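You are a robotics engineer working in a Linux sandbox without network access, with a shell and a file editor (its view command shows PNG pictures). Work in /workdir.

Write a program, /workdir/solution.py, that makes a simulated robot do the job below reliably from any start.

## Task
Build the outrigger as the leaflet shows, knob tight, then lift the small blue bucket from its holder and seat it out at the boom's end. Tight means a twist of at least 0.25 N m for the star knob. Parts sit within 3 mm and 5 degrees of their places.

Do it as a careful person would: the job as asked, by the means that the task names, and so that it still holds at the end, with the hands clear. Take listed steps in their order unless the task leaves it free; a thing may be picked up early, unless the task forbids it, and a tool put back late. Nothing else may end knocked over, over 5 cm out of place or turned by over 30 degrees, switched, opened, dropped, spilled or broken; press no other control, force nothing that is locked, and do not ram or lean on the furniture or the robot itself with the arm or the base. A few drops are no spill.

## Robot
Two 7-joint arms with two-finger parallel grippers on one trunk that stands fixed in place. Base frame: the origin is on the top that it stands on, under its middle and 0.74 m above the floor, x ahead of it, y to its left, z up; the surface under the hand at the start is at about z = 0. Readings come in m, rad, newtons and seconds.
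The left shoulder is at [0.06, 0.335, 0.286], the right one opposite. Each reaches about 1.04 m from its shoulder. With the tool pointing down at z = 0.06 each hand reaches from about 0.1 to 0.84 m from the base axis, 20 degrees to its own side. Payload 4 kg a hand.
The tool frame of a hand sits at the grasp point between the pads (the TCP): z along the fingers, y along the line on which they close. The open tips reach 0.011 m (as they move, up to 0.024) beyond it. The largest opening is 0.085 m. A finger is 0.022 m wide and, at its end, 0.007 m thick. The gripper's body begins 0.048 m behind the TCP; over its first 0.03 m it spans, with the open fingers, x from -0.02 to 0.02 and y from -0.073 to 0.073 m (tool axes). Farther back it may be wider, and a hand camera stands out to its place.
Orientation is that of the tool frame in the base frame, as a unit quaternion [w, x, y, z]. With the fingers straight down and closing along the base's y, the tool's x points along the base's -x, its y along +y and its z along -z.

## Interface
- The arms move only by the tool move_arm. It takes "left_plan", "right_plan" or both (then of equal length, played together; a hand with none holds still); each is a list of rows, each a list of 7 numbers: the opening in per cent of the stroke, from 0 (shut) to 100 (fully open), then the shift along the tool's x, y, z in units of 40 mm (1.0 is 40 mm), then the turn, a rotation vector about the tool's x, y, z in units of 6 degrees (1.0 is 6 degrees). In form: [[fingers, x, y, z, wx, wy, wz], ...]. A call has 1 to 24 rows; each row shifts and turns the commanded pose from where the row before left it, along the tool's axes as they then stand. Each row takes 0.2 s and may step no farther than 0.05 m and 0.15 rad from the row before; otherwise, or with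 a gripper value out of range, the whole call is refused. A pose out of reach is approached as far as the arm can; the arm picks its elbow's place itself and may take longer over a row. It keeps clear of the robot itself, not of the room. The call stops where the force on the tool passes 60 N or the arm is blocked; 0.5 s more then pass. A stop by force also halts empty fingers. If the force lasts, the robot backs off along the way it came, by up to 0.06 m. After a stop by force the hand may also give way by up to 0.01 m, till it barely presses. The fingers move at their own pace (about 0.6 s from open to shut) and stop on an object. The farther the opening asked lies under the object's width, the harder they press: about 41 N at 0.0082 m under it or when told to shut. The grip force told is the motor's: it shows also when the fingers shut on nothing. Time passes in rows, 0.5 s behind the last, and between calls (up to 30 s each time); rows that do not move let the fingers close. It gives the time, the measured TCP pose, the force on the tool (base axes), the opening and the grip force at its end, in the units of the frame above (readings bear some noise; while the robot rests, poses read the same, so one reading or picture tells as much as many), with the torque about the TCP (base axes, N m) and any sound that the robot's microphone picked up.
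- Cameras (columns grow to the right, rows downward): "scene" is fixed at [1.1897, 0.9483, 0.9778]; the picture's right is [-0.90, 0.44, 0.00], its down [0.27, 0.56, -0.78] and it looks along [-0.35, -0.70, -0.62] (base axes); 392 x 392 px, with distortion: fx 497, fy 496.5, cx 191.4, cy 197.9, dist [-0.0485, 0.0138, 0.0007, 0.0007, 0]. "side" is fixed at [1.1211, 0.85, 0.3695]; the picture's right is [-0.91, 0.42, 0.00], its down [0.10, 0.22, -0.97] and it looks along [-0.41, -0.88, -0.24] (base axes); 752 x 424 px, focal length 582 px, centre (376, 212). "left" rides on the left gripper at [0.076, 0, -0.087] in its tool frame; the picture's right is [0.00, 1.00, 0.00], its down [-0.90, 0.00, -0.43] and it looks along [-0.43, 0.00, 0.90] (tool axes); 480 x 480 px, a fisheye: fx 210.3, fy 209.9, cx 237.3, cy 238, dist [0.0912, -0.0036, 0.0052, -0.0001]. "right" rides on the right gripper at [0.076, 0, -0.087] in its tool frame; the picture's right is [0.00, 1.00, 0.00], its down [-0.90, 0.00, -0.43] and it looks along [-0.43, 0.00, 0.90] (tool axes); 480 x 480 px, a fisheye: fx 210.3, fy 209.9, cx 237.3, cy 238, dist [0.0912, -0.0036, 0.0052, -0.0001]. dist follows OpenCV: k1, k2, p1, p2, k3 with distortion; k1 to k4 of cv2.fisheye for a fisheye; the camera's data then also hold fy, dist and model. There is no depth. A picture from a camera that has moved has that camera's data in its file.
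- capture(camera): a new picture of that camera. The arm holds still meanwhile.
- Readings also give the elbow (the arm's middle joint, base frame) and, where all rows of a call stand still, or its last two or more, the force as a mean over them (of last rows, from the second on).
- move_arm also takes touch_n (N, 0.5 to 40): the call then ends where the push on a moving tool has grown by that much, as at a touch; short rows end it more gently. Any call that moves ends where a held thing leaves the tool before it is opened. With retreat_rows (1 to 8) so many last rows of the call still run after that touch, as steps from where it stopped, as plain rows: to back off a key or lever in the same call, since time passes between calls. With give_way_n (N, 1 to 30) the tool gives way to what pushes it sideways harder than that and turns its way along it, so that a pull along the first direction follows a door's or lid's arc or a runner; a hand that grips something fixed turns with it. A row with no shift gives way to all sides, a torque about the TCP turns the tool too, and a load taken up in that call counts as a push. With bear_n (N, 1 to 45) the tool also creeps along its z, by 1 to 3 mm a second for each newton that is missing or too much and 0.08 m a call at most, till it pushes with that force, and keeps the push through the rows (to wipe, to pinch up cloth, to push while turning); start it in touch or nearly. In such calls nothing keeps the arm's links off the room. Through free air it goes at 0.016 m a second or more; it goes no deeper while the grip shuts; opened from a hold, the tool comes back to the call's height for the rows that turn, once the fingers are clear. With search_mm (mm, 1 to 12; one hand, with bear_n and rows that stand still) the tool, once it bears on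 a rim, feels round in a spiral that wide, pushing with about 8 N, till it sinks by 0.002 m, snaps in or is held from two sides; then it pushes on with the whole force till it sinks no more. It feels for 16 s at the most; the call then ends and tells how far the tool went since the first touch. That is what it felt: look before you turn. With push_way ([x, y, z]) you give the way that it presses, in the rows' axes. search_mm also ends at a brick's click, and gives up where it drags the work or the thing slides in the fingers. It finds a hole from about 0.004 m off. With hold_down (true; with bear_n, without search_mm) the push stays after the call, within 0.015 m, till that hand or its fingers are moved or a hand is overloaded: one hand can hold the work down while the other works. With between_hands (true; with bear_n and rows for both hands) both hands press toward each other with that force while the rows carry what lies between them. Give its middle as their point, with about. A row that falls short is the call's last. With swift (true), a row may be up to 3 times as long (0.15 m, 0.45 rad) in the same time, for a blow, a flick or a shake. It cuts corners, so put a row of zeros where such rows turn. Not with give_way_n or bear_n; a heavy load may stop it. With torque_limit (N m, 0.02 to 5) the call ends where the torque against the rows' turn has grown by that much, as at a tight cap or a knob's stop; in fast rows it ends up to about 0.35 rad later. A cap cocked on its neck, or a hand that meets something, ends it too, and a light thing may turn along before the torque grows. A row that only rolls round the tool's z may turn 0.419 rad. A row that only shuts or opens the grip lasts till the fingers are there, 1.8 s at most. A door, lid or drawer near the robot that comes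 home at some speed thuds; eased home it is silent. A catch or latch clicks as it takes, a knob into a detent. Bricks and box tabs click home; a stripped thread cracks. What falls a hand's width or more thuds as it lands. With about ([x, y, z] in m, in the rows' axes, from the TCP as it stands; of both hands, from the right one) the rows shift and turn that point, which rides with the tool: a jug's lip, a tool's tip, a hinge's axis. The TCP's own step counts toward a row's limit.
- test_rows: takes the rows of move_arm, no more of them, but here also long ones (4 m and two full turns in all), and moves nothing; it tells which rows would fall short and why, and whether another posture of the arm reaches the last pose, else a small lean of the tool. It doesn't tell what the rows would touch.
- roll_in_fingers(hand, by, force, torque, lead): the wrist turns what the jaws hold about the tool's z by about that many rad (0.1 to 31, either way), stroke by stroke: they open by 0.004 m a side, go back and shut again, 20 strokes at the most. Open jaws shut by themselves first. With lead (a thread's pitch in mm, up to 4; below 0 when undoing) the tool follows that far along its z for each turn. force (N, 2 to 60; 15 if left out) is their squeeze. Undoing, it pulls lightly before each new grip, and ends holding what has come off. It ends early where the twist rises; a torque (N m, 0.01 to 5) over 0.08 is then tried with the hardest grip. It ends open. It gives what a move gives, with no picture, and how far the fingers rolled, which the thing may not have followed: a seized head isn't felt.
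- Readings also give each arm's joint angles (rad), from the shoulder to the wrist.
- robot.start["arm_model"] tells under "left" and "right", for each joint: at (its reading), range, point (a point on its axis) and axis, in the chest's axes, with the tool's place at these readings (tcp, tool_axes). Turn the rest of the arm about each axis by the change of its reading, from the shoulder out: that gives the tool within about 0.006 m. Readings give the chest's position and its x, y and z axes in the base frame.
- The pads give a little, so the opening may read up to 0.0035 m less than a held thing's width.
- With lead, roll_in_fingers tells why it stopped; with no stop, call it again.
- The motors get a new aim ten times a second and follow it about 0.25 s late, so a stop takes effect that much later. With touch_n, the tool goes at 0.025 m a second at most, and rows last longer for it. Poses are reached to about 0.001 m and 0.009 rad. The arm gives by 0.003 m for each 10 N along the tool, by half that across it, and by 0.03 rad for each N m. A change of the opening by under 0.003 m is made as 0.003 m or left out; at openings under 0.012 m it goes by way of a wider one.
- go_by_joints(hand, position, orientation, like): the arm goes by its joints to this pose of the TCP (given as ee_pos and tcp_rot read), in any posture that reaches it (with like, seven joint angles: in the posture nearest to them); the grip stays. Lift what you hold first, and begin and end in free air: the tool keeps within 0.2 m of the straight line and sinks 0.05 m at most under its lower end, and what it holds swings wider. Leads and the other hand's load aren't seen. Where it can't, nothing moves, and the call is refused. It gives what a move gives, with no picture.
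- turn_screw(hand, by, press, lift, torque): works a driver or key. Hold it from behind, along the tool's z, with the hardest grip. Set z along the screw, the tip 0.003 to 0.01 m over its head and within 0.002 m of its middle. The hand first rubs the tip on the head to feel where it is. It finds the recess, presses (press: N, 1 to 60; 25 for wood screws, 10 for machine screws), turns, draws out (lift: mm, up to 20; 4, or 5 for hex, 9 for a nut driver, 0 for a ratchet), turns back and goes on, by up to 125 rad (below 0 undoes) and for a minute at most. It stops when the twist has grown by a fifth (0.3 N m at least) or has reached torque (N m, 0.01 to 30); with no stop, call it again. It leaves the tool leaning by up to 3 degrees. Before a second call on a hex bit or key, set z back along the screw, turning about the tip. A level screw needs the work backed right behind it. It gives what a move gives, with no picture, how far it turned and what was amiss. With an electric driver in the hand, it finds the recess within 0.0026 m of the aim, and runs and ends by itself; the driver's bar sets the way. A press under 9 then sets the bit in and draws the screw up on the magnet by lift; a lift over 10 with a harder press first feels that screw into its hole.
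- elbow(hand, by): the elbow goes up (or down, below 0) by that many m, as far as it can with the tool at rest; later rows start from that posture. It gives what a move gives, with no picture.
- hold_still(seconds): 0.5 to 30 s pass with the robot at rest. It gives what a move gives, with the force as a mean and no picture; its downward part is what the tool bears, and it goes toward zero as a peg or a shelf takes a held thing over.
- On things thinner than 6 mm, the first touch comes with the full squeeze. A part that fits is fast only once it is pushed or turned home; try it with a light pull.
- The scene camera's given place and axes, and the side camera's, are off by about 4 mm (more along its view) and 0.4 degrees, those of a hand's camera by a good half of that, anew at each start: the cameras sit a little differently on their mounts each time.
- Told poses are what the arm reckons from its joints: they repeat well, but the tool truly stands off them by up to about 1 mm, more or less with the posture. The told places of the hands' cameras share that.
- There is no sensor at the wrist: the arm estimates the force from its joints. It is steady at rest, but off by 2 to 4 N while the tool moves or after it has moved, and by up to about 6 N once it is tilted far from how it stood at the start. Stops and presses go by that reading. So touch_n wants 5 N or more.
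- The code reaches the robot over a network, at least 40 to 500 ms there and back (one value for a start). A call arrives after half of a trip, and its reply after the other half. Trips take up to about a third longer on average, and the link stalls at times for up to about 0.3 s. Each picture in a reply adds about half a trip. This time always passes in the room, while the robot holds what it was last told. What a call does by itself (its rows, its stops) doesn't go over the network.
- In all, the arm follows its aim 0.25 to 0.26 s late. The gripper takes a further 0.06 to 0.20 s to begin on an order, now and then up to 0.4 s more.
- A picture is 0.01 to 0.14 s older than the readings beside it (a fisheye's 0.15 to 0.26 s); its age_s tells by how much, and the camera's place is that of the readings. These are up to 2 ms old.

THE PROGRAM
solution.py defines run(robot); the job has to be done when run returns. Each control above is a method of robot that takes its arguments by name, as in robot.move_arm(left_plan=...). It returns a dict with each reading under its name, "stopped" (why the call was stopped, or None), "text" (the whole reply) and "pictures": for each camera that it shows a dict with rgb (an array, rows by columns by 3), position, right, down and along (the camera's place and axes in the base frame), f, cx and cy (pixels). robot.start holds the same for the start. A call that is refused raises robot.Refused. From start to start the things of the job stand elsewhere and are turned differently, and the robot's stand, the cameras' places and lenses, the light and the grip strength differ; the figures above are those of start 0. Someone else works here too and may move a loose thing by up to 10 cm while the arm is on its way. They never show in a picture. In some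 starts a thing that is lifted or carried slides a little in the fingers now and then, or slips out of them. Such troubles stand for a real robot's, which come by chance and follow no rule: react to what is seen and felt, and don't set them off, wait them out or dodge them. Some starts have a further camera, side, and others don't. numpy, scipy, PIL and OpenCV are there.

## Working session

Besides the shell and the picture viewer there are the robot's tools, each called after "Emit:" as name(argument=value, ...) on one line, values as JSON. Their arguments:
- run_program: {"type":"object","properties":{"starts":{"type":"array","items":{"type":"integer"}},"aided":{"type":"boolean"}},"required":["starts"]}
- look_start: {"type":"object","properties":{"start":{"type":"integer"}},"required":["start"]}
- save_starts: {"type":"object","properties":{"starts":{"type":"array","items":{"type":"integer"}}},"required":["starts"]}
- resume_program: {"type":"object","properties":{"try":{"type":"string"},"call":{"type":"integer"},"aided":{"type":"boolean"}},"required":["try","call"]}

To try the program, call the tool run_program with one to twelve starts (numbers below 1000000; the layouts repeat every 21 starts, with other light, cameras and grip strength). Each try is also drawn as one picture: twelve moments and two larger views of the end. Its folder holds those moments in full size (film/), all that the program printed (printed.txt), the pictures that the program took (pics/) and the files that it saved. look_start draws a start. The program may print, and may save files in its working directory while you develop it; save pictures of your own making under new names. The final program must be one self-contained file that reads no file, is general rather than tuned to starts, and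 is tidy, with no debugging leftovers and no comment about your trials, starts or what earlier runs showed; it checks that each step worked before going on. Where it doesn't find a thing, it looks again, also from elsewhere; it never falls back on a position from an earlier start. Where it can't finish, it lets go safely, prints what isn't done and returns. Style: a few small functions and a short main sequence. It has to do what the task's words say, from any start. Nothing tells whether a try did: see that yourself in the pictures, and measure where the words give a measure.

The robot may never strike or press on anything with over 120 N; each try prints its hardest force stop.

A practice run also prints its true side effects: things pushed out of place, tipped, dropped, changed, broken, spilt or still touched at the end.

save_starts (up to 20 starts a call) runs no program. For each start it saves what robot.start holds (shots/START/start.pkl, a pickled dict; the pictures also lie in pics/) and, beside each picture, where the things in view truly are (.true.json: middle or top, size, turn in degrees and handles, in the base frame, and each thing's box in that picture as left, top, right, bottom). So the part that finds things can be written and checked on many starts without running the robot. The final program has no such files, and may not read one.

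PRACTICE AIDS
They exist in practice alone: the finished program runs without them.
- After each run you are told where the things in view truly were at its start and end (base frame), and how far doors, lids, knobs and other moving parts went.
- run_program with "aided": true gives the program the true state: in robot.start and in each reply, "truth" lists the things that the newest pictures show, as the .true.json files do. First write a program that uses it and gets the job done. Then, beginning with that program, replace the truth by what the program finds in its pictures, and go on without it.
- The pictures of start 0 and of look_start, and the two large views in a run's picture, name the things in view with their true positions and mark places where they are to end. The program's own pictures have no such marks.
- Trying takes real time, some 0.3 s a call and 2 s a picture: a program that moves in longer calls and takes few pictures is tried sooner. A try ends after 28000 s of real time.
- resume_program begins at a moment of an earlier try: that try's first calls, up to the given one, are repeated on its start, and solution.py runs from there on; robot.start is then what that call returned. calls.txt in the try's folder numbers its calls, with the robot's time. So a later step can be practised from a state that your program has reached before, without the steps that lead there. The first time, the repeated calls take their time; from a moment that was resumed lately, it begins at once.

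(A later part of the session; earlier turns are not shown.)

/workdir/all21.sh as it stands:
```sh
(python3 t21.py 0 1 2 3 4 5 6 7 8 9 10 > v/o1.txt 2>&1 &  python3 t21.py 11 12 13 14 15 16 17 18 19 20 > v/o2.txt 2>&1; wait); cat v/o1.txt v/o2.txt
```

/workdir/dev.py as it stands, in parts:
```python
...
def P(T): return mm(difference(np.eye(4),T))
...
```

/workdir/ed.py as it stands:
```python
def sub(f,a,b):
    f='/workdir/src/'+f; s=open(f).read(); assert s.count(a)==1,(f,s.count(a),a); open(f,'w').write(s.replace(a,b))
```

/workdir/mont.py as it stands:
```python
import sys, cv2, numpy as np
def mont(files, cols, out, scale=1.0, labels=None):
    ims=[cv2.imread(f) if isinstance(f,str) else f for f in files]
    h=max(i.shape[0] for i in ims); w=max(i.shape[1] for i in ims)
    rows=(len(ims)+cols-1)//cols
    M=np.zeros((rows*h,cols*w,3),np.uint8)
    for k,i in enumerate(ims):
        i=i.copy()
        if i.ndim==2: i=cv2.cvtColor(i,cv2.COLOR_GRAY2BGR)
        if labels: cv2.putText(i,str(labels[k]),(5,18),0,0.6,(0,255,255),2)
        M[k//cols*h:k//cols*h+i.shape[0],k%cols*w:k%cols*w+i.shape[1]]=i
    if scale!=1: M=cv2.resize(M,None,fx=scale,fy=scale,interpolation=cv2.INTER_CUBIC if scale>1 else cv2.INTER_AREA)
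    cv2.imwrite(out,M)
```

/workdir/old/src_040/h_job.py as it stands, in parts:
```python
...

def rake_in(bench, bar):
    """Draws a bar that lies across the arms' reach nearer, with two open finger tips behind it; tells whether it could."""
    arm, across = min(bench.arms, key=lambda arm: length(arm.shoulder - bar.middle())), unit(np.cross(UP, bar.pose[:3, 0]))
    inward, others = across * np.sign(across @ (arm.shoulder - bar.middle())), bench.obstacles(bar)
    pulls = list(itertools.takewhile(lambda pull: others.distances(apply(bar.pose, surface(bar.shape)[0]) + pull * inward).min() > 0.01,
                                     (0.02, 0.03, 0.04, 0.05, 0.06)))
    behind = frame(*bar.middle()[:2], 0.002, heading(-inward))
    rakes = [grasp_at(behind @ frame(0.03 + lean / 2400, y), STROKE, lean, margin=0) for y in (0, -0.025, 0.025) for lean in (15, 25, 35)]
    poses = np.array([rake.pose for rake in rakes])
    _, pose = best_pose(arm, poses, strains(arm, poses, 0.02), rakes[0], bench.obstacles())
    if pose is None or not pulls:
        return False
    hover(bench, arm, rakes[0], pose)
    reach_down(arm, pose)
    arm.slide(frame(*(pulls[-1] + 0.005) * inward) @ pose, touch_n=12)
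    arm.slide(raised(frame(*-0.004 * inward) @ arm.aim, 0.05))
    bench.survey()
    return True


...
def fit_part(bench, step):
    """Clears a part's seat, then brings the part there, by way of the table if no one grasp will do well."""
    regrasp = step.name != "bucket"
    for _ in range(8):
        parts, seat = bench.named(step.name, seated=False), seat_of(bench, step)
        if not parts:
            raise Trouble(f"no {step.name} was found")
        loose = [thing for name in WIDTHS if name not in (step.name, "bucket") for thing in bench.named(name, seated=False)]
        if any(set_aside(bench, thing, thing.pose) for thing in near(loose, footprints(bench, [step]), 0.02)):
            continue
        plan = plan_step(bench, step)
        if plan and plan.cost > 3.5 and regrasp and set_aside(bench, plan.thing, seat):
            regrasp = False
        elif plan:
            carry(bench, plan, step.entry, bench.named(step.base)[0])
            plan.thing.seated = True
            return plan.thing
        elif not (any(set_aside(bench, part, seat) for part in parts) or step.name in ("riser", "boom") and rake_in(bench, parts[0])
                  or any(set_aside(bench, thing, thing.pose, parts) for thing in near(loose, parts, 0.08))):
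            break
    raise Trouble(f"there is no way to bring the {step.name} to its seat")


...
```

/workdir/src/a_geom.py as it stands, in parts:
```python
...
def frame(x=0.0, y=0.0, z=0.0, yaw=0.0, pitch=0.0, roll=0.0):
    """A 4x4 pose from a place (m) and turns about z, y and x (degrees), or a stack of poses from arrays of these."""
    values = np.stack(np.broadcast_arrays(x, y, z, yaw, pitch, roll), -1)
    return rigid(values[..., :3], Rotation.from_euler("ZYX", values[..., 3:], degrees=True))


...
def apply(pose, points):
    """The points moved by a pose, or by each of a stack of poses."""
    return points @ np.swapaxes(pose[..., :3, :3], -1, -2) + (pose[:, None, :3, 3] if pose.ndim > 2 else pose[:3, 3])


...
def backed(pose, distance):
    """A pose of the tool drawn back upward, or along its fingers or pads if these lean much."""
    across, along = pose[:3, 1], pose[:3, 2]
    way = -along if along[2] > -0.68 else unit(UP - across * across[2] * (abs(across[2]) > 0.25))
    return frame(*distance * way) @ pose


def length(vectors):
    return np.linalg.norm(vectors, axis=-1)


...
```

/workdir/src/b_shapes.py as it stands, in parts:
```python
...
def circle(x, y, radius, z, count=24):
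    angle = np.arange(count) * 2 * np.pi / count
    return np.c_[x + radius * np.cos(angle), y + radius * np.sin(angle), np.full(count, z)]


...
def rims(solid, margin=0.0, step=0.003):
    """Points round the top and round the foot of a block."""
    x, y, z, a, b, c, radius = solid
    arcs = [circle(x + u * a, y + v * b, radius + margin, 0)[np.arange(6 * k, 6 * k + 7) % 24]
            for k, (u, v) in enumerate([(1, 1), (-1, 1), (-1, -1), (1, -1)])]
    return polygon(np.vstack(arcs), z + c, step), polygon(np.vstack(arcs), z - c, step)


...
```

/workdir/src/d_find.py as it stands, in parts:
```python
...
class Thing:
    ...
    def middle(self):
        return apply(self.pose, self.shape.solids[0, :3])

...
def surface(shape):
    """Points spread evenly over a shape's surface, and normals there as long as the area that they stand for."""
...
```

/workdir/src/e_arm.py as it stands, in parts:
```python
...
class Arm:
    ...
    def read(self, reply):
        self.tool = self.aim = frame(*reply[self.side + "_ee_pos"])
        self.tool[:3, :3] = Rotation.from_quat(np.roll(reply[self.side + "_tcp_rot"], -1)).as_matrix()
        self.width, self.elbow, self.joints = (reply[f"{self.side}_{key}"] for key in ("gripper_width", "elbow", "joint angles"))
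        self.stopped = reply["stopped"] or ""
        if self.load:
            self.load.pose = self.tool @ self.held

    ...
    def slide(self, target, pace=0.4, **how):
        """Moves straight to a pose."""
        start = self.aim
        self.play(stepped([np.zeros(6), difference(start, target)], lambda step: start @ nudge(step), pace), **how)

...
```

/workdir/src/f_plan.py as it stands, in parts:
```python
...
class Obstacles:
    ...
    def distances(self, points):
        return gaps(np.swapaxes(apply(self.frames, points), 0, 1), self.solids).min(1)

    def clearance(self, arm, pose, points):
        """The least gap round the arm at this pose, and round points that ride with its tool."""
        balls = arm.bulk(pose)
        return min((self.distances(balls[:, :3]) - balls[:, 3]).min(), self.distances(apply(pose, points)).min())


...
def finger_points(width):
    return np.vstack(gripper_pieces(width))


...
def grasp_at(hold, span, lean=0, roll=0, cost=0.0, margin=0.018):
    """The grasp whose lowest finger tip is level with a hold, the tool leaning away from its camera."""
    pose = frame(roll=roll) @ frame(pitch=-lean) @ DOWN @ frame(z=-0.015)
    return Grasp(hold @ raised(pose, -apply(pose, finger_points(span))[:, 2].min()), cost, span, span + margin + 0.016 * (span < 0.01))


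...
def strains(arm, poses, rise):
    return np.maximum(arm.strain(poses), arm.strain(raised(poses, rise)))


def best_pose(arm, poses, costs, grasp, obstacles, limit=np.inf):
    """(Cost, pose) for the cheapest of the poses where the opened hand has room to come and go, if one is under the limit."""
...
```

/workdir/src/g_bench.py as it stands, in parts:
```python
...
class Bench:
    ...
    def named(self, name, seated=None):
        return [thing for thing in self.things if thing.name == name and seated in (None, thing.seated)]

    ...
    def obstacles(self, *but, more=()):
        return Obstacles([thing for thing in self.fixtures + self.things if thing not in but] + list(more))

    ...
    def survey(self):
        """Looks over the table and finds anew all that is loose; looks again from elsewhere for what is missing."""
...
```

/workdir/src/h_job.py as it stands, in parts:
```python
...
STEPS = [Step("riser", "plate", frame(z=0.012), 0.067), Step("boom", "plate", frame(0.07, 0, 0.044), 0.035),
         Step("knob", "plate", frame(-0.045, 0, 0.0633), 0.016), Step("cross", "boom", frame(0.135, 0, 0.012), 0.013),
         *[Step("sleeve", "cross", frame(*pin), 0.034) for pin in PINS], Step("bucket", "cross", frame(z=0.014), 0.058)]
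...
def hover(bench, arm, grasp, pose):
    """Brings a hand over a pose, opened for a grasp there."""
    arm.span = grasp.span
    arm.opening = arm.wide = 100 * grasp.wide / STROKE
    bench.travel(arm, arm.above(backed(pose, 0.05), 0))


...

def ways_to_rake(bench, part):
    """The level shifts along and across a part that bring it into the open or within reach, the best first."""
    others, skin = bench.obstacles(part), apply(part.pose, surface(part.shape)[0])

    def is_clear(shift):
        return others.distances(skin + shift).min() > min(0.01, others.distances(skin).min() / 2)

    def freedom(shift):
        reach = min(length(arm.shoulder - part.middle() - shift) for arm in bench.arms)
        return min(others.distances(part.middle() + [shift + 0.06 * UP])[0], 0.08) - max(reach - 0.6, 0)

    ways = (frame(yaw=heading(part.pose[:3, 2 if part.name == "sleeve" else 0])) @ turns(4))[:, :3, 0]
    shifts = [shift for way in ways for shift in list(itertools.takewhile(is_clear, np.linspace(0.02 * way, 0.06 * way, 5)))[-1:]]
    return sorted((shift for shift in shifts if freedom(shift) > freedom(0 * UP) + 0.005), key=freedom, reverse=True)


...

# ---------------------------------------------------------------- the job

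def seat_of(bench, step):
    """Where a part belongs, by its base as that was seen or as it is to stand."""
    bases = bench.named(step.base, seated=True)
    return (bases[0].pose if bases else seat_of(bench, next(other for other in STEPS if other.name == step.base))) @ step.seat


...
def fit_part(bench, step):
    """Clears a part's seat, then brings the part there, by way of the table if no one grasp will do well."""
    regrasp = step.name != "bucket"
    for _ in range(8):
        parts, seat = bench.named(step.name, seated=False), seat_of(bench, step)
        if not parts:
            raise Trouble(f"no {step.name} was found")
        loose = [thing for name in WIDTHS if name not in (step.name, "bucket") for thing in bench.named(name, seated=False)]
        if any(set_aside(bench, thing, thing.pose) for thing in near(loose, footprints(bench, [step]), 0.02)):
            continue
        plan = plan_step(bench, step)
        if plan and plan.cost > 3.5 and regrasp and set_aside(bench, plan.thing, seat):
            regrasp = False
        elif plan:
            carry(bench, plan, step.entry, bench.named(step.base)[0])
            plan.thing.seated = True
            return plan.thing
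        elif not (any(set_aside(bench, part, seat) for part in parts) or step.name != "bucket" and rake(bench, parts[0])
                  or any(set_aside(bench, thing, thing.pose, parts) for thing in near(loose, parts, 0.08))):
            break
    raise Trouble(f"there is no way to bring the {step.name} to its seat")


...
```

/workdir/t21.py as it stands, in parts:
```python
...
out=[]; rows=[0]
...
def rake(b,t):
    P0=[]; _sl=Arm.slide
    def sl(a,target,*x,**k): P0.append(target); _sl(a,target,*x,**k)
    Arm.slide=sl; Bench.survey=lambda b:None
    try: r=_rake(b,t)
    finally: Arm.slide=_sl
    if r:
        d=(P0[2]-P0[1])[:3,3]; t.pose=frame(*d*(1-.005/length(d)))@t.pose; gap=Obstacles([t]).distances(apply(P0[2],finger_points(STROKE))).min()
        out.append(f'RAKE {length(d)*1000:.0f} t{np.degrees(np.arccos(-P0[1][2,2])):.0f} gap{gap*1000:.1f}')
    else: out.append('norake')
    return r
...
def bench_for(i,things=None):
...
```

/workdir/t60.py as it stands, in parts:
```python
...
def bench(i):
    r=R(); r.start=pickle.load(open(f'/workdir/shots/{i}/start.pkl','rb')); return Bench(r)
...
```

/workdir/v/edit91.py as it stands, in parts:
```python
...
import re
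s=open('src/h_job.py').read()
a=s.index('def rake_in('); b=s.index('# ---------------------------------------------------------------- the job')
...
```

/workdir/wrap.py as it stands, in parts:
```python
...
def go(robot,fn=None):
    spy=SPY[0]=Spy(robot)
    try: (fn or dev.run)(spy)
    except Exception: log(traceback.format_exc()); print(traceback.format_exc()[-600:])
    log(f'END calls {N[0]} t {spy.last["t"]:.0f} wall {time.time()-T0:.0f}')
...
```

```bash
cd /workdir && python3 - <<'EOF'
import re,glob,numpy as np
from dev import *
for d in sorted(glob.glob('runs/0[2-4]*_start*')):
    if not os.path.exists(d+'/log.txt'): continue
    L=open(d+'/log.txt').read().split('\n'); cur=None; g=None
    m=re.search(r'find_plate \[([^\]]*)\]','\n'.join(L))
    if not m: continue
    v=np.array(m.group(1).split(),float); PL=frame(*v[:3]/1000,v[5])
    for i,l in enumerate(L):
        m=re.match(r'(?:refit|hold)\[\d+\] (\w+)',l)
        if m and m.group(1) in WIDTHS and 'hold' in l or m and g is None: cur=m.group(1)
        m=re.match(r'  #(\d+) t(\d+) move_arm \{.(\w+)_plan.: (\d+).*? p\[([^\]]*)\].* w([\d.]+)',l)
        if m:
            p=apply(inv(PL),np.array(m.group(5).split(),float)/1000)*1000
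            if m.group(4)=='4': g=(int(m.group(2)),p,int(m.group(1)),float(m.group(6)))
            if 'left the tool' in l and g: print(d[5:],'w',g[3],'dt',int(m.group(2))-g[0],'calls',int(m.group(1))-g[2],'from',g[1].round(),'at',p.round(),'dist',length((p-g[1])[:2]).round(),re.search('row \d+',l).group(0),'of',m.group(4))
EOF
```

```text
025_start1 w 23.9 dt 4 calls 3 from [300.  12.  26.] at [300.  12.  97.] dist 1.0 row 4 of 21
025_start1 w 16.0 dt 4 calls 3 from [62. 75. 62.] at [ 63.  75. 141.] dist 1.0 row 4 of 13
025_start8 w 15.1 dt 5 calls 3 from [ 514. -164.   64.] at [ 410. -155.  135.] dist 104.0 row 7 of 20
026_start6 w 39.3 dt 6 calls 3 from [-306. -224.   29.] at [-166. -130.  211.] dist 168.0 row 15 of 15
028_start14 w 39.2 dt 5 calls 3 from [-218. -177.   29.] at [-94. -59. 141.] dist 172.0 row 13 of 20
029_start15 w 36.1 dt 7 calls 3 from [214. -10.  30.] at [108. -17. 141.] dist 106.0 row 15 of 15
029_start16 w 24.1 dt 13 calls 5 from [268.  17.  27.] at [268.  18.  96.] dist 1.0 row 4 of 14
029_start17 w 36.0 dt 5 calls 3 from [-50. -91.  30.] at [ -0.   2. 135.] dist 105.0 row 13 of 14
030_start158 w 33.9 dt 7 calls 4 from [ -15. -176.   25.] at [  -3. -140.  141.] dist 38.0 row 7 of 18
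031_start145 w 15.6 dt 6 calls 3 from [135. -95.  63.] at [115. -99. 107.] dist 21.0 row 13 of 16
031_start145 w 15.6 dt 5 calls 3 from [  73. -108.   63.] at [  93. -111.   98.] dist 20.0 row 12 of 14
032_start170 w 36.0 dt 5 calls 3 from [ 206. -143.   31.] at [ 206. -142.  141.] dist 1.0 row 5 of 18
032_start170 w 34.0 dt 5 calls 3 from [  61. -229.   25.] at [  59. -209.  140.] dist 20.0 row 6 of 19
032_start175 w 38.9 dt 5 calls 3 from [-234. -155.   28.] at [-233. -154.  137.] dist 1.0 row 5 of 21
032_start203 w 34.0 dt 1 calls 1 from [  70. -189.   26.] at [  70. -189.   46.] dist 1.0 row 7 of 7
032_start203 w 34.0 dt 4 calls 3 from [  70. -185.   26.] at [  72. -175.  139.] dist 10.0 row 6 of 17
032_start203 w 39.2 dt 4 calls 3 from [-214. -179.   29.] at [-212. -178.  134.] dist 2.0 row 5 of 20
032_start224 w 57.9 dt 5 calls 3 from [204. -59.  20.] at [203. -59. 131.] dist 0.0 row 6 of 12
032_start233 w 34.0 dt 4 calls 3 from [  60. -228.   25.] at [  61. -228.  100.] dist 0.0 row 4 of 19
033_start1020 w 34.1 dt 2 calls 1 from [  -3. -133.   24.] at [  -3. -133.   45.] dist 0.0 row 7 of 7
033_start1020 w 16.1 dt 5 calls 3 from [ 244. -151.   62.] at [207. -79. 190.] dist 81.0 row 10 of 13
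033_start1028 w 38.9 dt 5 calls 3 from [  87. -131.   29.] at [ -8. -91.  73.] dist 104.0 row 14 of 17
033_start1028 w 0.0 dt 0 calls 0 from [  38. -221.   34.] at [  38. -221.   34.] dist 0.0 row 4 of 4
038_start1025 w 38.4 dt 5 calls 3 from [-271. -151.   28.] at [-210. -124.  141.] dist 66.0 row 8 of 21
038_start2023 w 39.2 dt 5 calls 3 from [-234. -157.   27.] at [-230. -150.  131.] dist 9.0 row 6 of 23
038_start2023 w 15.7 dt 4 calls 3 from [ 184. -104.   65.] at [ 182. -104.  179.] dist 2.0 row 6 of 13
038_start2057 w 34.8 dt 2 calls 1 from [  57. -190.   29.] at [  57. -190.   49.] dist 0.0 row 7 of 7
038_start2057 w 15.6 dt 5 calls 3 from [342. -25.  63.] at [342. -25. 229.] dist 0.0 row 8 of 22
040_start4001 w 15.9 dt 5 calls 3 from [ 182. -151.   62.] at [ 166. -111.  175.] dist 43.0 row 7 of 16
040_start4001 w 8.9 dt 6 calls 3 from [-290.   79.  145.] at [-277.   73.  290.] dist 15.0 row 6 of 16
040_start4002 w 15.6 dt 4 calls 3 from [ 379. -107.   63.] at [369. -99. 171.] dist 13.0 row 6 of 15
040_start4003 w 24.1 dt 2 calls 1 from [488.  17.  28.] at [488.  17.  48.] dist 0.0 row 5 of 7
040_start4005 w 36.0 dt 10 calls 4 from [215.  -8.  31.] at [  1.  -3. 135.] dist 214.0 row 15 of 15
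040_start4005 w 32.0 dt 11 calls 4 from [ 41. -77.  45.] at [276. -26. 182.] dist 240.0 row 8 of 23
040_start4006 w 23.9 dt 3 calls 3 from [269.  16.  27.] at [269.  16. 111.] dist 0.0 row 4 of 21
040_start4006 w 23.9 dt 2 calls 1 from [233. -37.  28.] at [233. -37.  48.] dist 0.0 row 6 of 7
040_start4006 w 8.7 dt 6 calls 3 from [-252.   72.  146.] at [-252.   72.  221.] dist 1.0 row 6 of 10<stdin>:16: SyntaxWarning: invalid escape sequence '\d'
```

```bash
cd /workdir && cp src/h_job.py v/h_job_rake.py && cat > v/edit92.py <<'EOF'
from ed import sub
s=open('src/h_job.py').read()
a=s.index('def ways_to_rake('); b=s.index('# ---------------------------------------------------------------- the job')
s=s[:a]+'''def ways_out(bench, part):
    """The level shifts that bring a part into the open or within reach, the best first."""
    others, skin = bench.obstacles(part), apply(part.pose, surface(part.shape)[0])

    def is_clear(shift):
        return others.distances(skin + shift).min() > min(0.01, others.distances(skin).min() / 2)

    def freedom(shift):
        reach = min(length(arm.shoulder - part.middle() - shift) for arm in bench.arms)
        return min(others.distances(part.middle() + [shift + 0.06 * UP])[0], 0.08) - max(reach - 0.6, 0)

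    shifts = [shift for way in circle(0, 0, 0.01, 0, 12) for shift in itertools.takewhile(is_clear, np.outer(range(2, 7), way))]
    return sorted((shift for shift in shifts if freedom(shift) > freedom(0 * UP) + 0.005), key=freedom, reverse=True)


def rake(bench, part):
    """Drags a part that no hand can grip to a better place, with the shut finger tips on top of it; tells whether it could."""
    axis, top = part.pose[:3, 2 * (part.name == "sleeve")], apply(part.pose, rims(part.shape.solids[0])[0])[:, 2].max()
    tips = [grasp_at(frame(*(part.middle() + x * axis)[:2], top, yaw) @ frame(lean / 6000), 0, lean, cost=20 * abs(x), margin=-0.016)
            for x in (0, -0.011, 0.011, -0.022, 0.022) for yaw in range(0, 360, 20) for lean in range(0, 61, 15)]
    poses, others = np.array([tip.pose for tip in tips]), bench.obstacles(part)
    for shift, arm in itertools.product(ways_out(bench, part)[:20], bench.arms):
        costs = strains(arm, poses, 0.02) + strains(arm, frame(*shift) @ poses, 0.02) + [tip.cost for tip in tips]
        _, pose = best_pose(arm, poses, costs, tips[0], others)
        if pose is not None and others.clearance(arm, frame(*shift) @ pose, finger_points(0)) > 0.003:
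            hover(bench, arm, tips[0], pose)
            arm.slide(pose)
            arm.slide(frame(*shift) @ pose, touch_n=12)
            arm.slide(backed(arm.aim, 0.05))
            bench.survey()
            return True
    return False


'''+s[b:]
open('src/h_job.py','w').write(s)
EOF
PYTHONPATH=. python3 v/edit92.py && sed -i 's/d=(P0\[2\]-P0\[1\])\[:3,3\]; t.pose=frame(\*d\*(1-.005\/length(d)))@t.pose/d=(P0[1]-P0[0])[:3,3]; t.pose=frame(*d*.5)@t.pose/' t21.py && (timeout 560 python3 t88.py 0 42 > v/o1.txt 2>&1 & timeout 560 python3 t88.py 42 84 > v/o2.txt 2>&1; wait); cat v/o1.txt v/o2.txt | cut -c1-3 | sort | uniq -c; cat v/o1.txt v/o2.txt | grep -i "rake\|BAD\|Error" | sed 's/FAIL there is no way to.*seat/NOWAY/; s/ gap[0-9.]*//g' | cut -c1-150
```

```text
     25 BAD
     59 ok 
BAD 2 sleeve at [209.  33.] | norake | NOWAY (17s)
ok  4 knob at [147.  29.] | RAKE 60 t0 | knob:r c0.0 (33s)
ok  5 sleeve at [149.  38.] | RAKE 60 t0 | slee>TABLE:l c4.4 t45 | slee:r c0.0 (4s)
BAD 7 sleeve at [191. -15.] | norake | NOWAY (17s)
ok  10 sleeve at [169. -39.] | RAKE 50 t0 | slee>TABLE:r c5.0 t60 | slee>TABLE:l c8.1 t65 | slee:r c0.0 (8s)
ok  14 sleeve at [162. -45.] | RAKE 60 t0 | slee:r c3.5 t35 (3s)
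BAD 15 sleeve at [244. -72.] | slee>TABLE:r c4.5 t50 | FAIL there is no clear way for the right arm (3s)
BAD 17 sleeve at [178. -17.] | norake | NOWAY (16s)
ok  18 sleeve at [187. -46.] | RAKE 50 t60 | RAKE 40 t15 | RAKE 20 t15 | slee>TABLE:r c4.5 t10 | slee:l c3.1 t35 (13s)
ok  22 sleeve at [201.  89.] | RAKE 60 t60 | slee>TABLE:r c4.5 t30 | slee:l c0.0 (6s)
BAD 23 sleeve at [195.  -6.] | norake | NOWAY (18s)
BAD 25 sleeve at [186.  19.] | norake | NOWAY (20s)
BAD 26 sleeve at [187.  13.] | norake | NOWAY (21s)
BAD 29 sleeve at [201.  -8.] | norake | NOWAY (10s)
BAD 30 sleeve at [144.   8.] | norake | NOWAY (17s)
BAD 31 sleeve at [218.  30.] | norake | NOWAY (18s)
BAD 33 sleeve at [246.  -1.] | norake | NOWAY (18s)
BAD 38 sleeve at [218.  -7.] | norake | NOWAY (17s)
BAD 39 sleeve at [214. -15.] | norake | NOWAY (17s)
BAD 41 sleeve at [205. -13.] | norake | NOWAY (17s)
BAD 43 sleeve at [160.  -3.] | norake | NOWAY (18s)
BAD 45 sleeve at [212.  31.] | norake | NOWAY (18s)
ok  46 sleeve at [152. -33.] | RAKE 60 t0 | RAKE 60 t0 | slee:r c2.7 t35 (5s)
ok  49 sleeve at [217. -69.] | RAKE 60 t15 | slee:l c2.7 t20 (4s)
ok  50 sleeve at [212.  41.] | RAKE 60 t60 | slee:r c3.0 t35 (4s)
BAD 51 sleeve at [230.  19.] | norake | NOWAY (17s)
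ok  53 sleeve at [265.  -3.] | RAKE 60 t60 | slee:l c3.2 t65 (4s)
ok  54 sleeve at [256. -37.] | RAKE 60 t0 | slee:l c3.2 t55 (3s)
ok  56 knob at [171.  19.] | norake | slee>TABLE:r c0.0 | RAKE 60 t0 | knob:r c0.3 (75s)
BAD 61 sleeve at [172.   7.] | norake | NOWAY (19s)
BAD 62 sleeve at [181.  74.] | slee:l c2.3 t35 | FAIL there is no clear way for the left arm (10s)
ok  64 knob at [142.  25.] | RAKE 60 t0 | knob:l c0.8 t10 (31s)
BAD 66 sleeve at [180.  27.] | norake | NOWAY (18s)
BAD 67 sleeve at [200.   3.] | norake | NOWAY (16s)
BAD 71 sleeve at [219. -22.] | norake | NOWAY (9s)
ok  73 sleeve at [244. -19.] | RAKE 60 t60 | slee>TABLE:r c5.0 t60 | slee>TABLE:l c7.4 t60 | slee:r c0.0 (8s)
BAD 78 sleeve at [225. -19.] | slee:r c3.5 t55 | FAIL there is no clear way for the right arm (24s)
BAD 79 sleeve at [245.  12.] | norake | NOWAY (16s)
ok  80 knob at [144. -43.] | norake | cros>TABLE:l c0.0 | knob:r c2.4 t10 (21s)
ok  81 sleeve at [169. -39.] | RAKE 50 t0 | RAKE 30 t15 | slee>TABLE:r c2.5 | slee:l c1.5 t35 (8s)
BAD 83 sleeve at [203.  21.] | slee:r c3.0 t65 | FAIL there is no clear way for the right arm (3s)
```

```bash
cd /workdir && cat > v/edit93.py <<'EOF'
from ed import sub
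s=open('src/h_job.py').read(); o=open('old/src_040/h_job.py').read()
E='# ---------------------------------------------------------------- the job'
s=s[:s.index('def ways_out(')]+o[o.index('def rake_in('):o.index(E)]+s[s.index(E):]
open('src/h_job.py','w').write(s)
sub('h_job.py','step.name != "bucket" and rake(bench, parts[0])','step.name in ("riser", "boom") and rake_in(bench, parts[0])')
EOF
PYTHONPATH=. python3 v/edit93.py && sed -i 's/dev\.rake\b/dev.rake_in/g; s/d=(P0\[1\]-P0\[0\])\[:3,3\]; t.pose=frame(\*d\*.5)@t.pose/d=(P0[2]-P0[1])[:3,3]; t.pose=frame(*d*(1-.005\/length(d)))@t.pose/' t21.py && sed -i "s/'rake'/'rake_in'/" wrap.py && bash all21.sh | grep -c -v FAIL; cat v/o1.txt v/o2.txt | grep "FAIL\|Error"; cat > t89.py <<'EOF'
# planner stress: the bucket tilted in its holder, on the cross, or on its side
from t49 import *
def case(seed):
    rng=np.random.default_rng(seed); i=seed%21; kind=['holder','cross','side'][(seed//21+seed)%3]
    t0=time.time(); out.clear(); b=bench_for(i); k=len(STEPS)-1
    for st in STEPS[:k]:
        p=b.named(st.name,False)[0]; p.pose=seat_of(b,st); p.seated=True
    t=b.named('bucket')[0]; home=t.pose[:3,3].copy(); seat=seat_of(b,STEPS[k])[:3,3]; t.tumbled=True
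    for _ in range(999):
        R=frame(yaw=rng.uniform(0,360),pitch=98.5 if kind=='side' else rng.uniform(10,45))@frame(yaw=rng.uniform(0,360))
        if kind!='side':
            t.pose=frame(*(home if kind=='holder' else seat)+(0,0,.06))@R@frame(z=-.035); break
        c=home+rng.uniform(0,1)*(seat-home)+rng.normal(0,.08,3); t.pose=frame(c[0],c[1],.055)@R
        if b.obstacles(t).distances(apply(t.pose,surface(t.shape)[0])+(0,0,.004)).min()>.003: break
    out.append(f'{kind} {np.degrees(np.arccos(t.pose[2,2])):.0f} at {P(inv(b.plate.pose)@t.pose)[:2].round()}'); ok=True
    try: fit_part(b,STEPS[k])
    except Trouble as e: out.append('FAIL '+str(e)); ok=False
    print('ok ' if ok else 'BAD',seed,' | '.join(out),f'({time.time()-t0:.0f}s)',flush=True)
if __name__=='__main__':
    for s in (range(int(sys.argv[1]),int(sys.argv[2])) if len(sys.argv)==3 else map(int,sys.argv[2:])): case(s)
EOF
(timeout 300 python3 t89.py 0 21 > v/o1.txt 2>&1 & timeout 300 python3 t89.py 21 42 > v/o2.txt 2>&1; wait); cat v/o1.txt v/o2.txt | sed 's/FAIL there is no way to.*seat/NOWAY/' | sort -k3,3 | cut -c1-110
```

```text
21
ok  1 cross 43 at [189. -18.] | buck:l c0.4 t10 | slow6 (8s)
ok  10 cross 17 at [195.   3.] | buck:r c0.1 (1s)
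ok  13 cross 40 at [222.  15.] | buck:r c3.3 t15 (2s)
ok  16 cross 25 at [200. -14.] | buck:r c0.4 (1s)
ok  19 cross 42 at [182.  -7.] | buck:l c0.5 t18 (2s)
ok  21 cross 31 at [223.   4.] | buck:r c1.0 t42 (2s)
ok  24 cross 24 at [192.  -7.] | buck:l c0.3 t21 (1s)
ok  27 cross 21 at [217.  -4.] | buck:r c0.4 t12 (2s)
ok  30 cross 25 at [195.  11.] | buck:l c0.2 (2s)
ok  33 cross 30 at [189.  -7.] | buck:l c0.3 (2s)
ok  36 cross 24 at [199. -13.] | buck:r c0.2 (2s)
ok  39 cross 29 at [205. -17.] | buck:r c0.3 t17 | slow2 (3s)
ok  4 cross 28 at [220.   7.] | buck:r c0.5 (3s)
ok  7 cross 41 at [221. -16.] | buck:r c0.5 t22 (2s)
BAD 15 holder 39 at [-215.   -5.] | buck:l c3.3 t17 | FAIL there is no clear way for the left arm (6s)
ok  0 holder 19 at [-245.    3.] | buck:r c0.4 (1s)
ok  12 holder 43 at [-299.   58.] | buck:r c0.6 t15 (2s)
ok  18 holder 35 at [-277.   35.] | buck:r c0.4 t11 (1s)
ok  23 holder 32 at [-234.  -89.] | buck:r c0.7 t19 (1s)
ok  26 holder 18 at [-228.  -64.] | buck:r c1.0 t21 (2s)
ok  29 holder 28 at [-280.   77.] | buck:r c0.3 (1s)
ok  3 holder 18 at [-260.   56.] | buck:r c0.5 t22 (1s)
ok  32 holder 30 at [-269.   21.] | buck:r c0.3 (1s)
ok  35 holder 26 at [-269.    3.] | buck:r c0.2 (1s)
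ok  38 holder 19 at [-274.    5.] | buck:r c0.2 t20 (1s)
ok  41 holder 37 at [-276.    7.] | buck:r c0.4 t10 (1s)
ok  6 holder 22 at [-206.  -84.] | buck:r c0.2 (1s)
ok  9 holder 20 at [-253.    7.] | buck:r c0.4 t12 (1s)
BAD 17 side 98 at [-125.  -76.] | NOWAY (1s)
BAD 2 side 98 at [362.  24.] | NOWAY (2s)
BAD 20 side 98 at [ 51. -78.] | NOWAY (2s)
BAD 34 side 98 at [-101. -124.] | NOWAY (1s)
BAD 37 side 98 at [-180. -129.] | NOWAY (1s)
ok  11 side 98 at [374.  17.] | buck:l c5.0 t52 | slow2 (2s)
ok  14 side 98 at [107. -97.] | buck:l c2.0 t51 (1s)
ok  22 side 98 at [-441.  123.] | buck:r c3.6 t52 | slow15 (17s)
ok  25 side 98 at [ 39. -82.] | buck:l c4.6 t51 (1s)
ok  28 side 98 at [-333.   75.] | buck:r c8.8 t51 (2s)
ok  31 side 98 at [108. -79.] | buck:r c4.9 t51 (1s)
ok  40 side 98 at [-185. -102.] | buck:r c5.5 t54 (1s)
ok  5 side 98 at [  13. -122.] | buck:l c7.5 t49 (1s)
ok  8 side 98 at [-171.  -73.] | buck:r c4.8 t50 (1s)
```

```bash
cd /workdir && ls stub* && cat stub.py stub_chaos.py brief.sh && cat > stub_mix.py <<'EOF'
import os, sys
sys.path.insert(0, '/workdir')
def run(robot):
    S = int(os.getcwd().split('start')[-1])
    if 4011 <= S <= 4031:
        import chaos
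        chaos.go(robot, collect=False, most=2)
    else:
        import wrap
        wrap.go(robot)
EOF
cp stub_mix.py solution.py
```

```text
stub.py
stub_chaos.py
import sys; sys.path.insert(0,'/workdir')
import wrap
def run(robot): wrap.go(robot)
import sys; sys.path.insert(0,'/workdir')
import chaos
def run(robot): chaos.go(robot,collect=False,most=2,stop=True)
#!/bin/bash
# brief.sh RUN : one block per start
for d in $(ls -d runs/$1_start* | sort -V); do echo "== $d: $(grep -c search_mm $d/log.txt) searches; $(grep -c go_by_joints $d/log.txt) flips; $(grep -c '=== .* DONE' $d/log.txt) parts; $(tail -1 $d/log.txt)"; grep -E "TROUBLE|Error|DROP|^fallen|^hand_over" $d/log.txt | grep -v purpose | sed 's/ views share//; s/\[[0-9.]*s\]//; s/\. / /g; s/\.\]/]/g; s/  */ /g' | cut -c1-130 | head -${2:-12}; done
```

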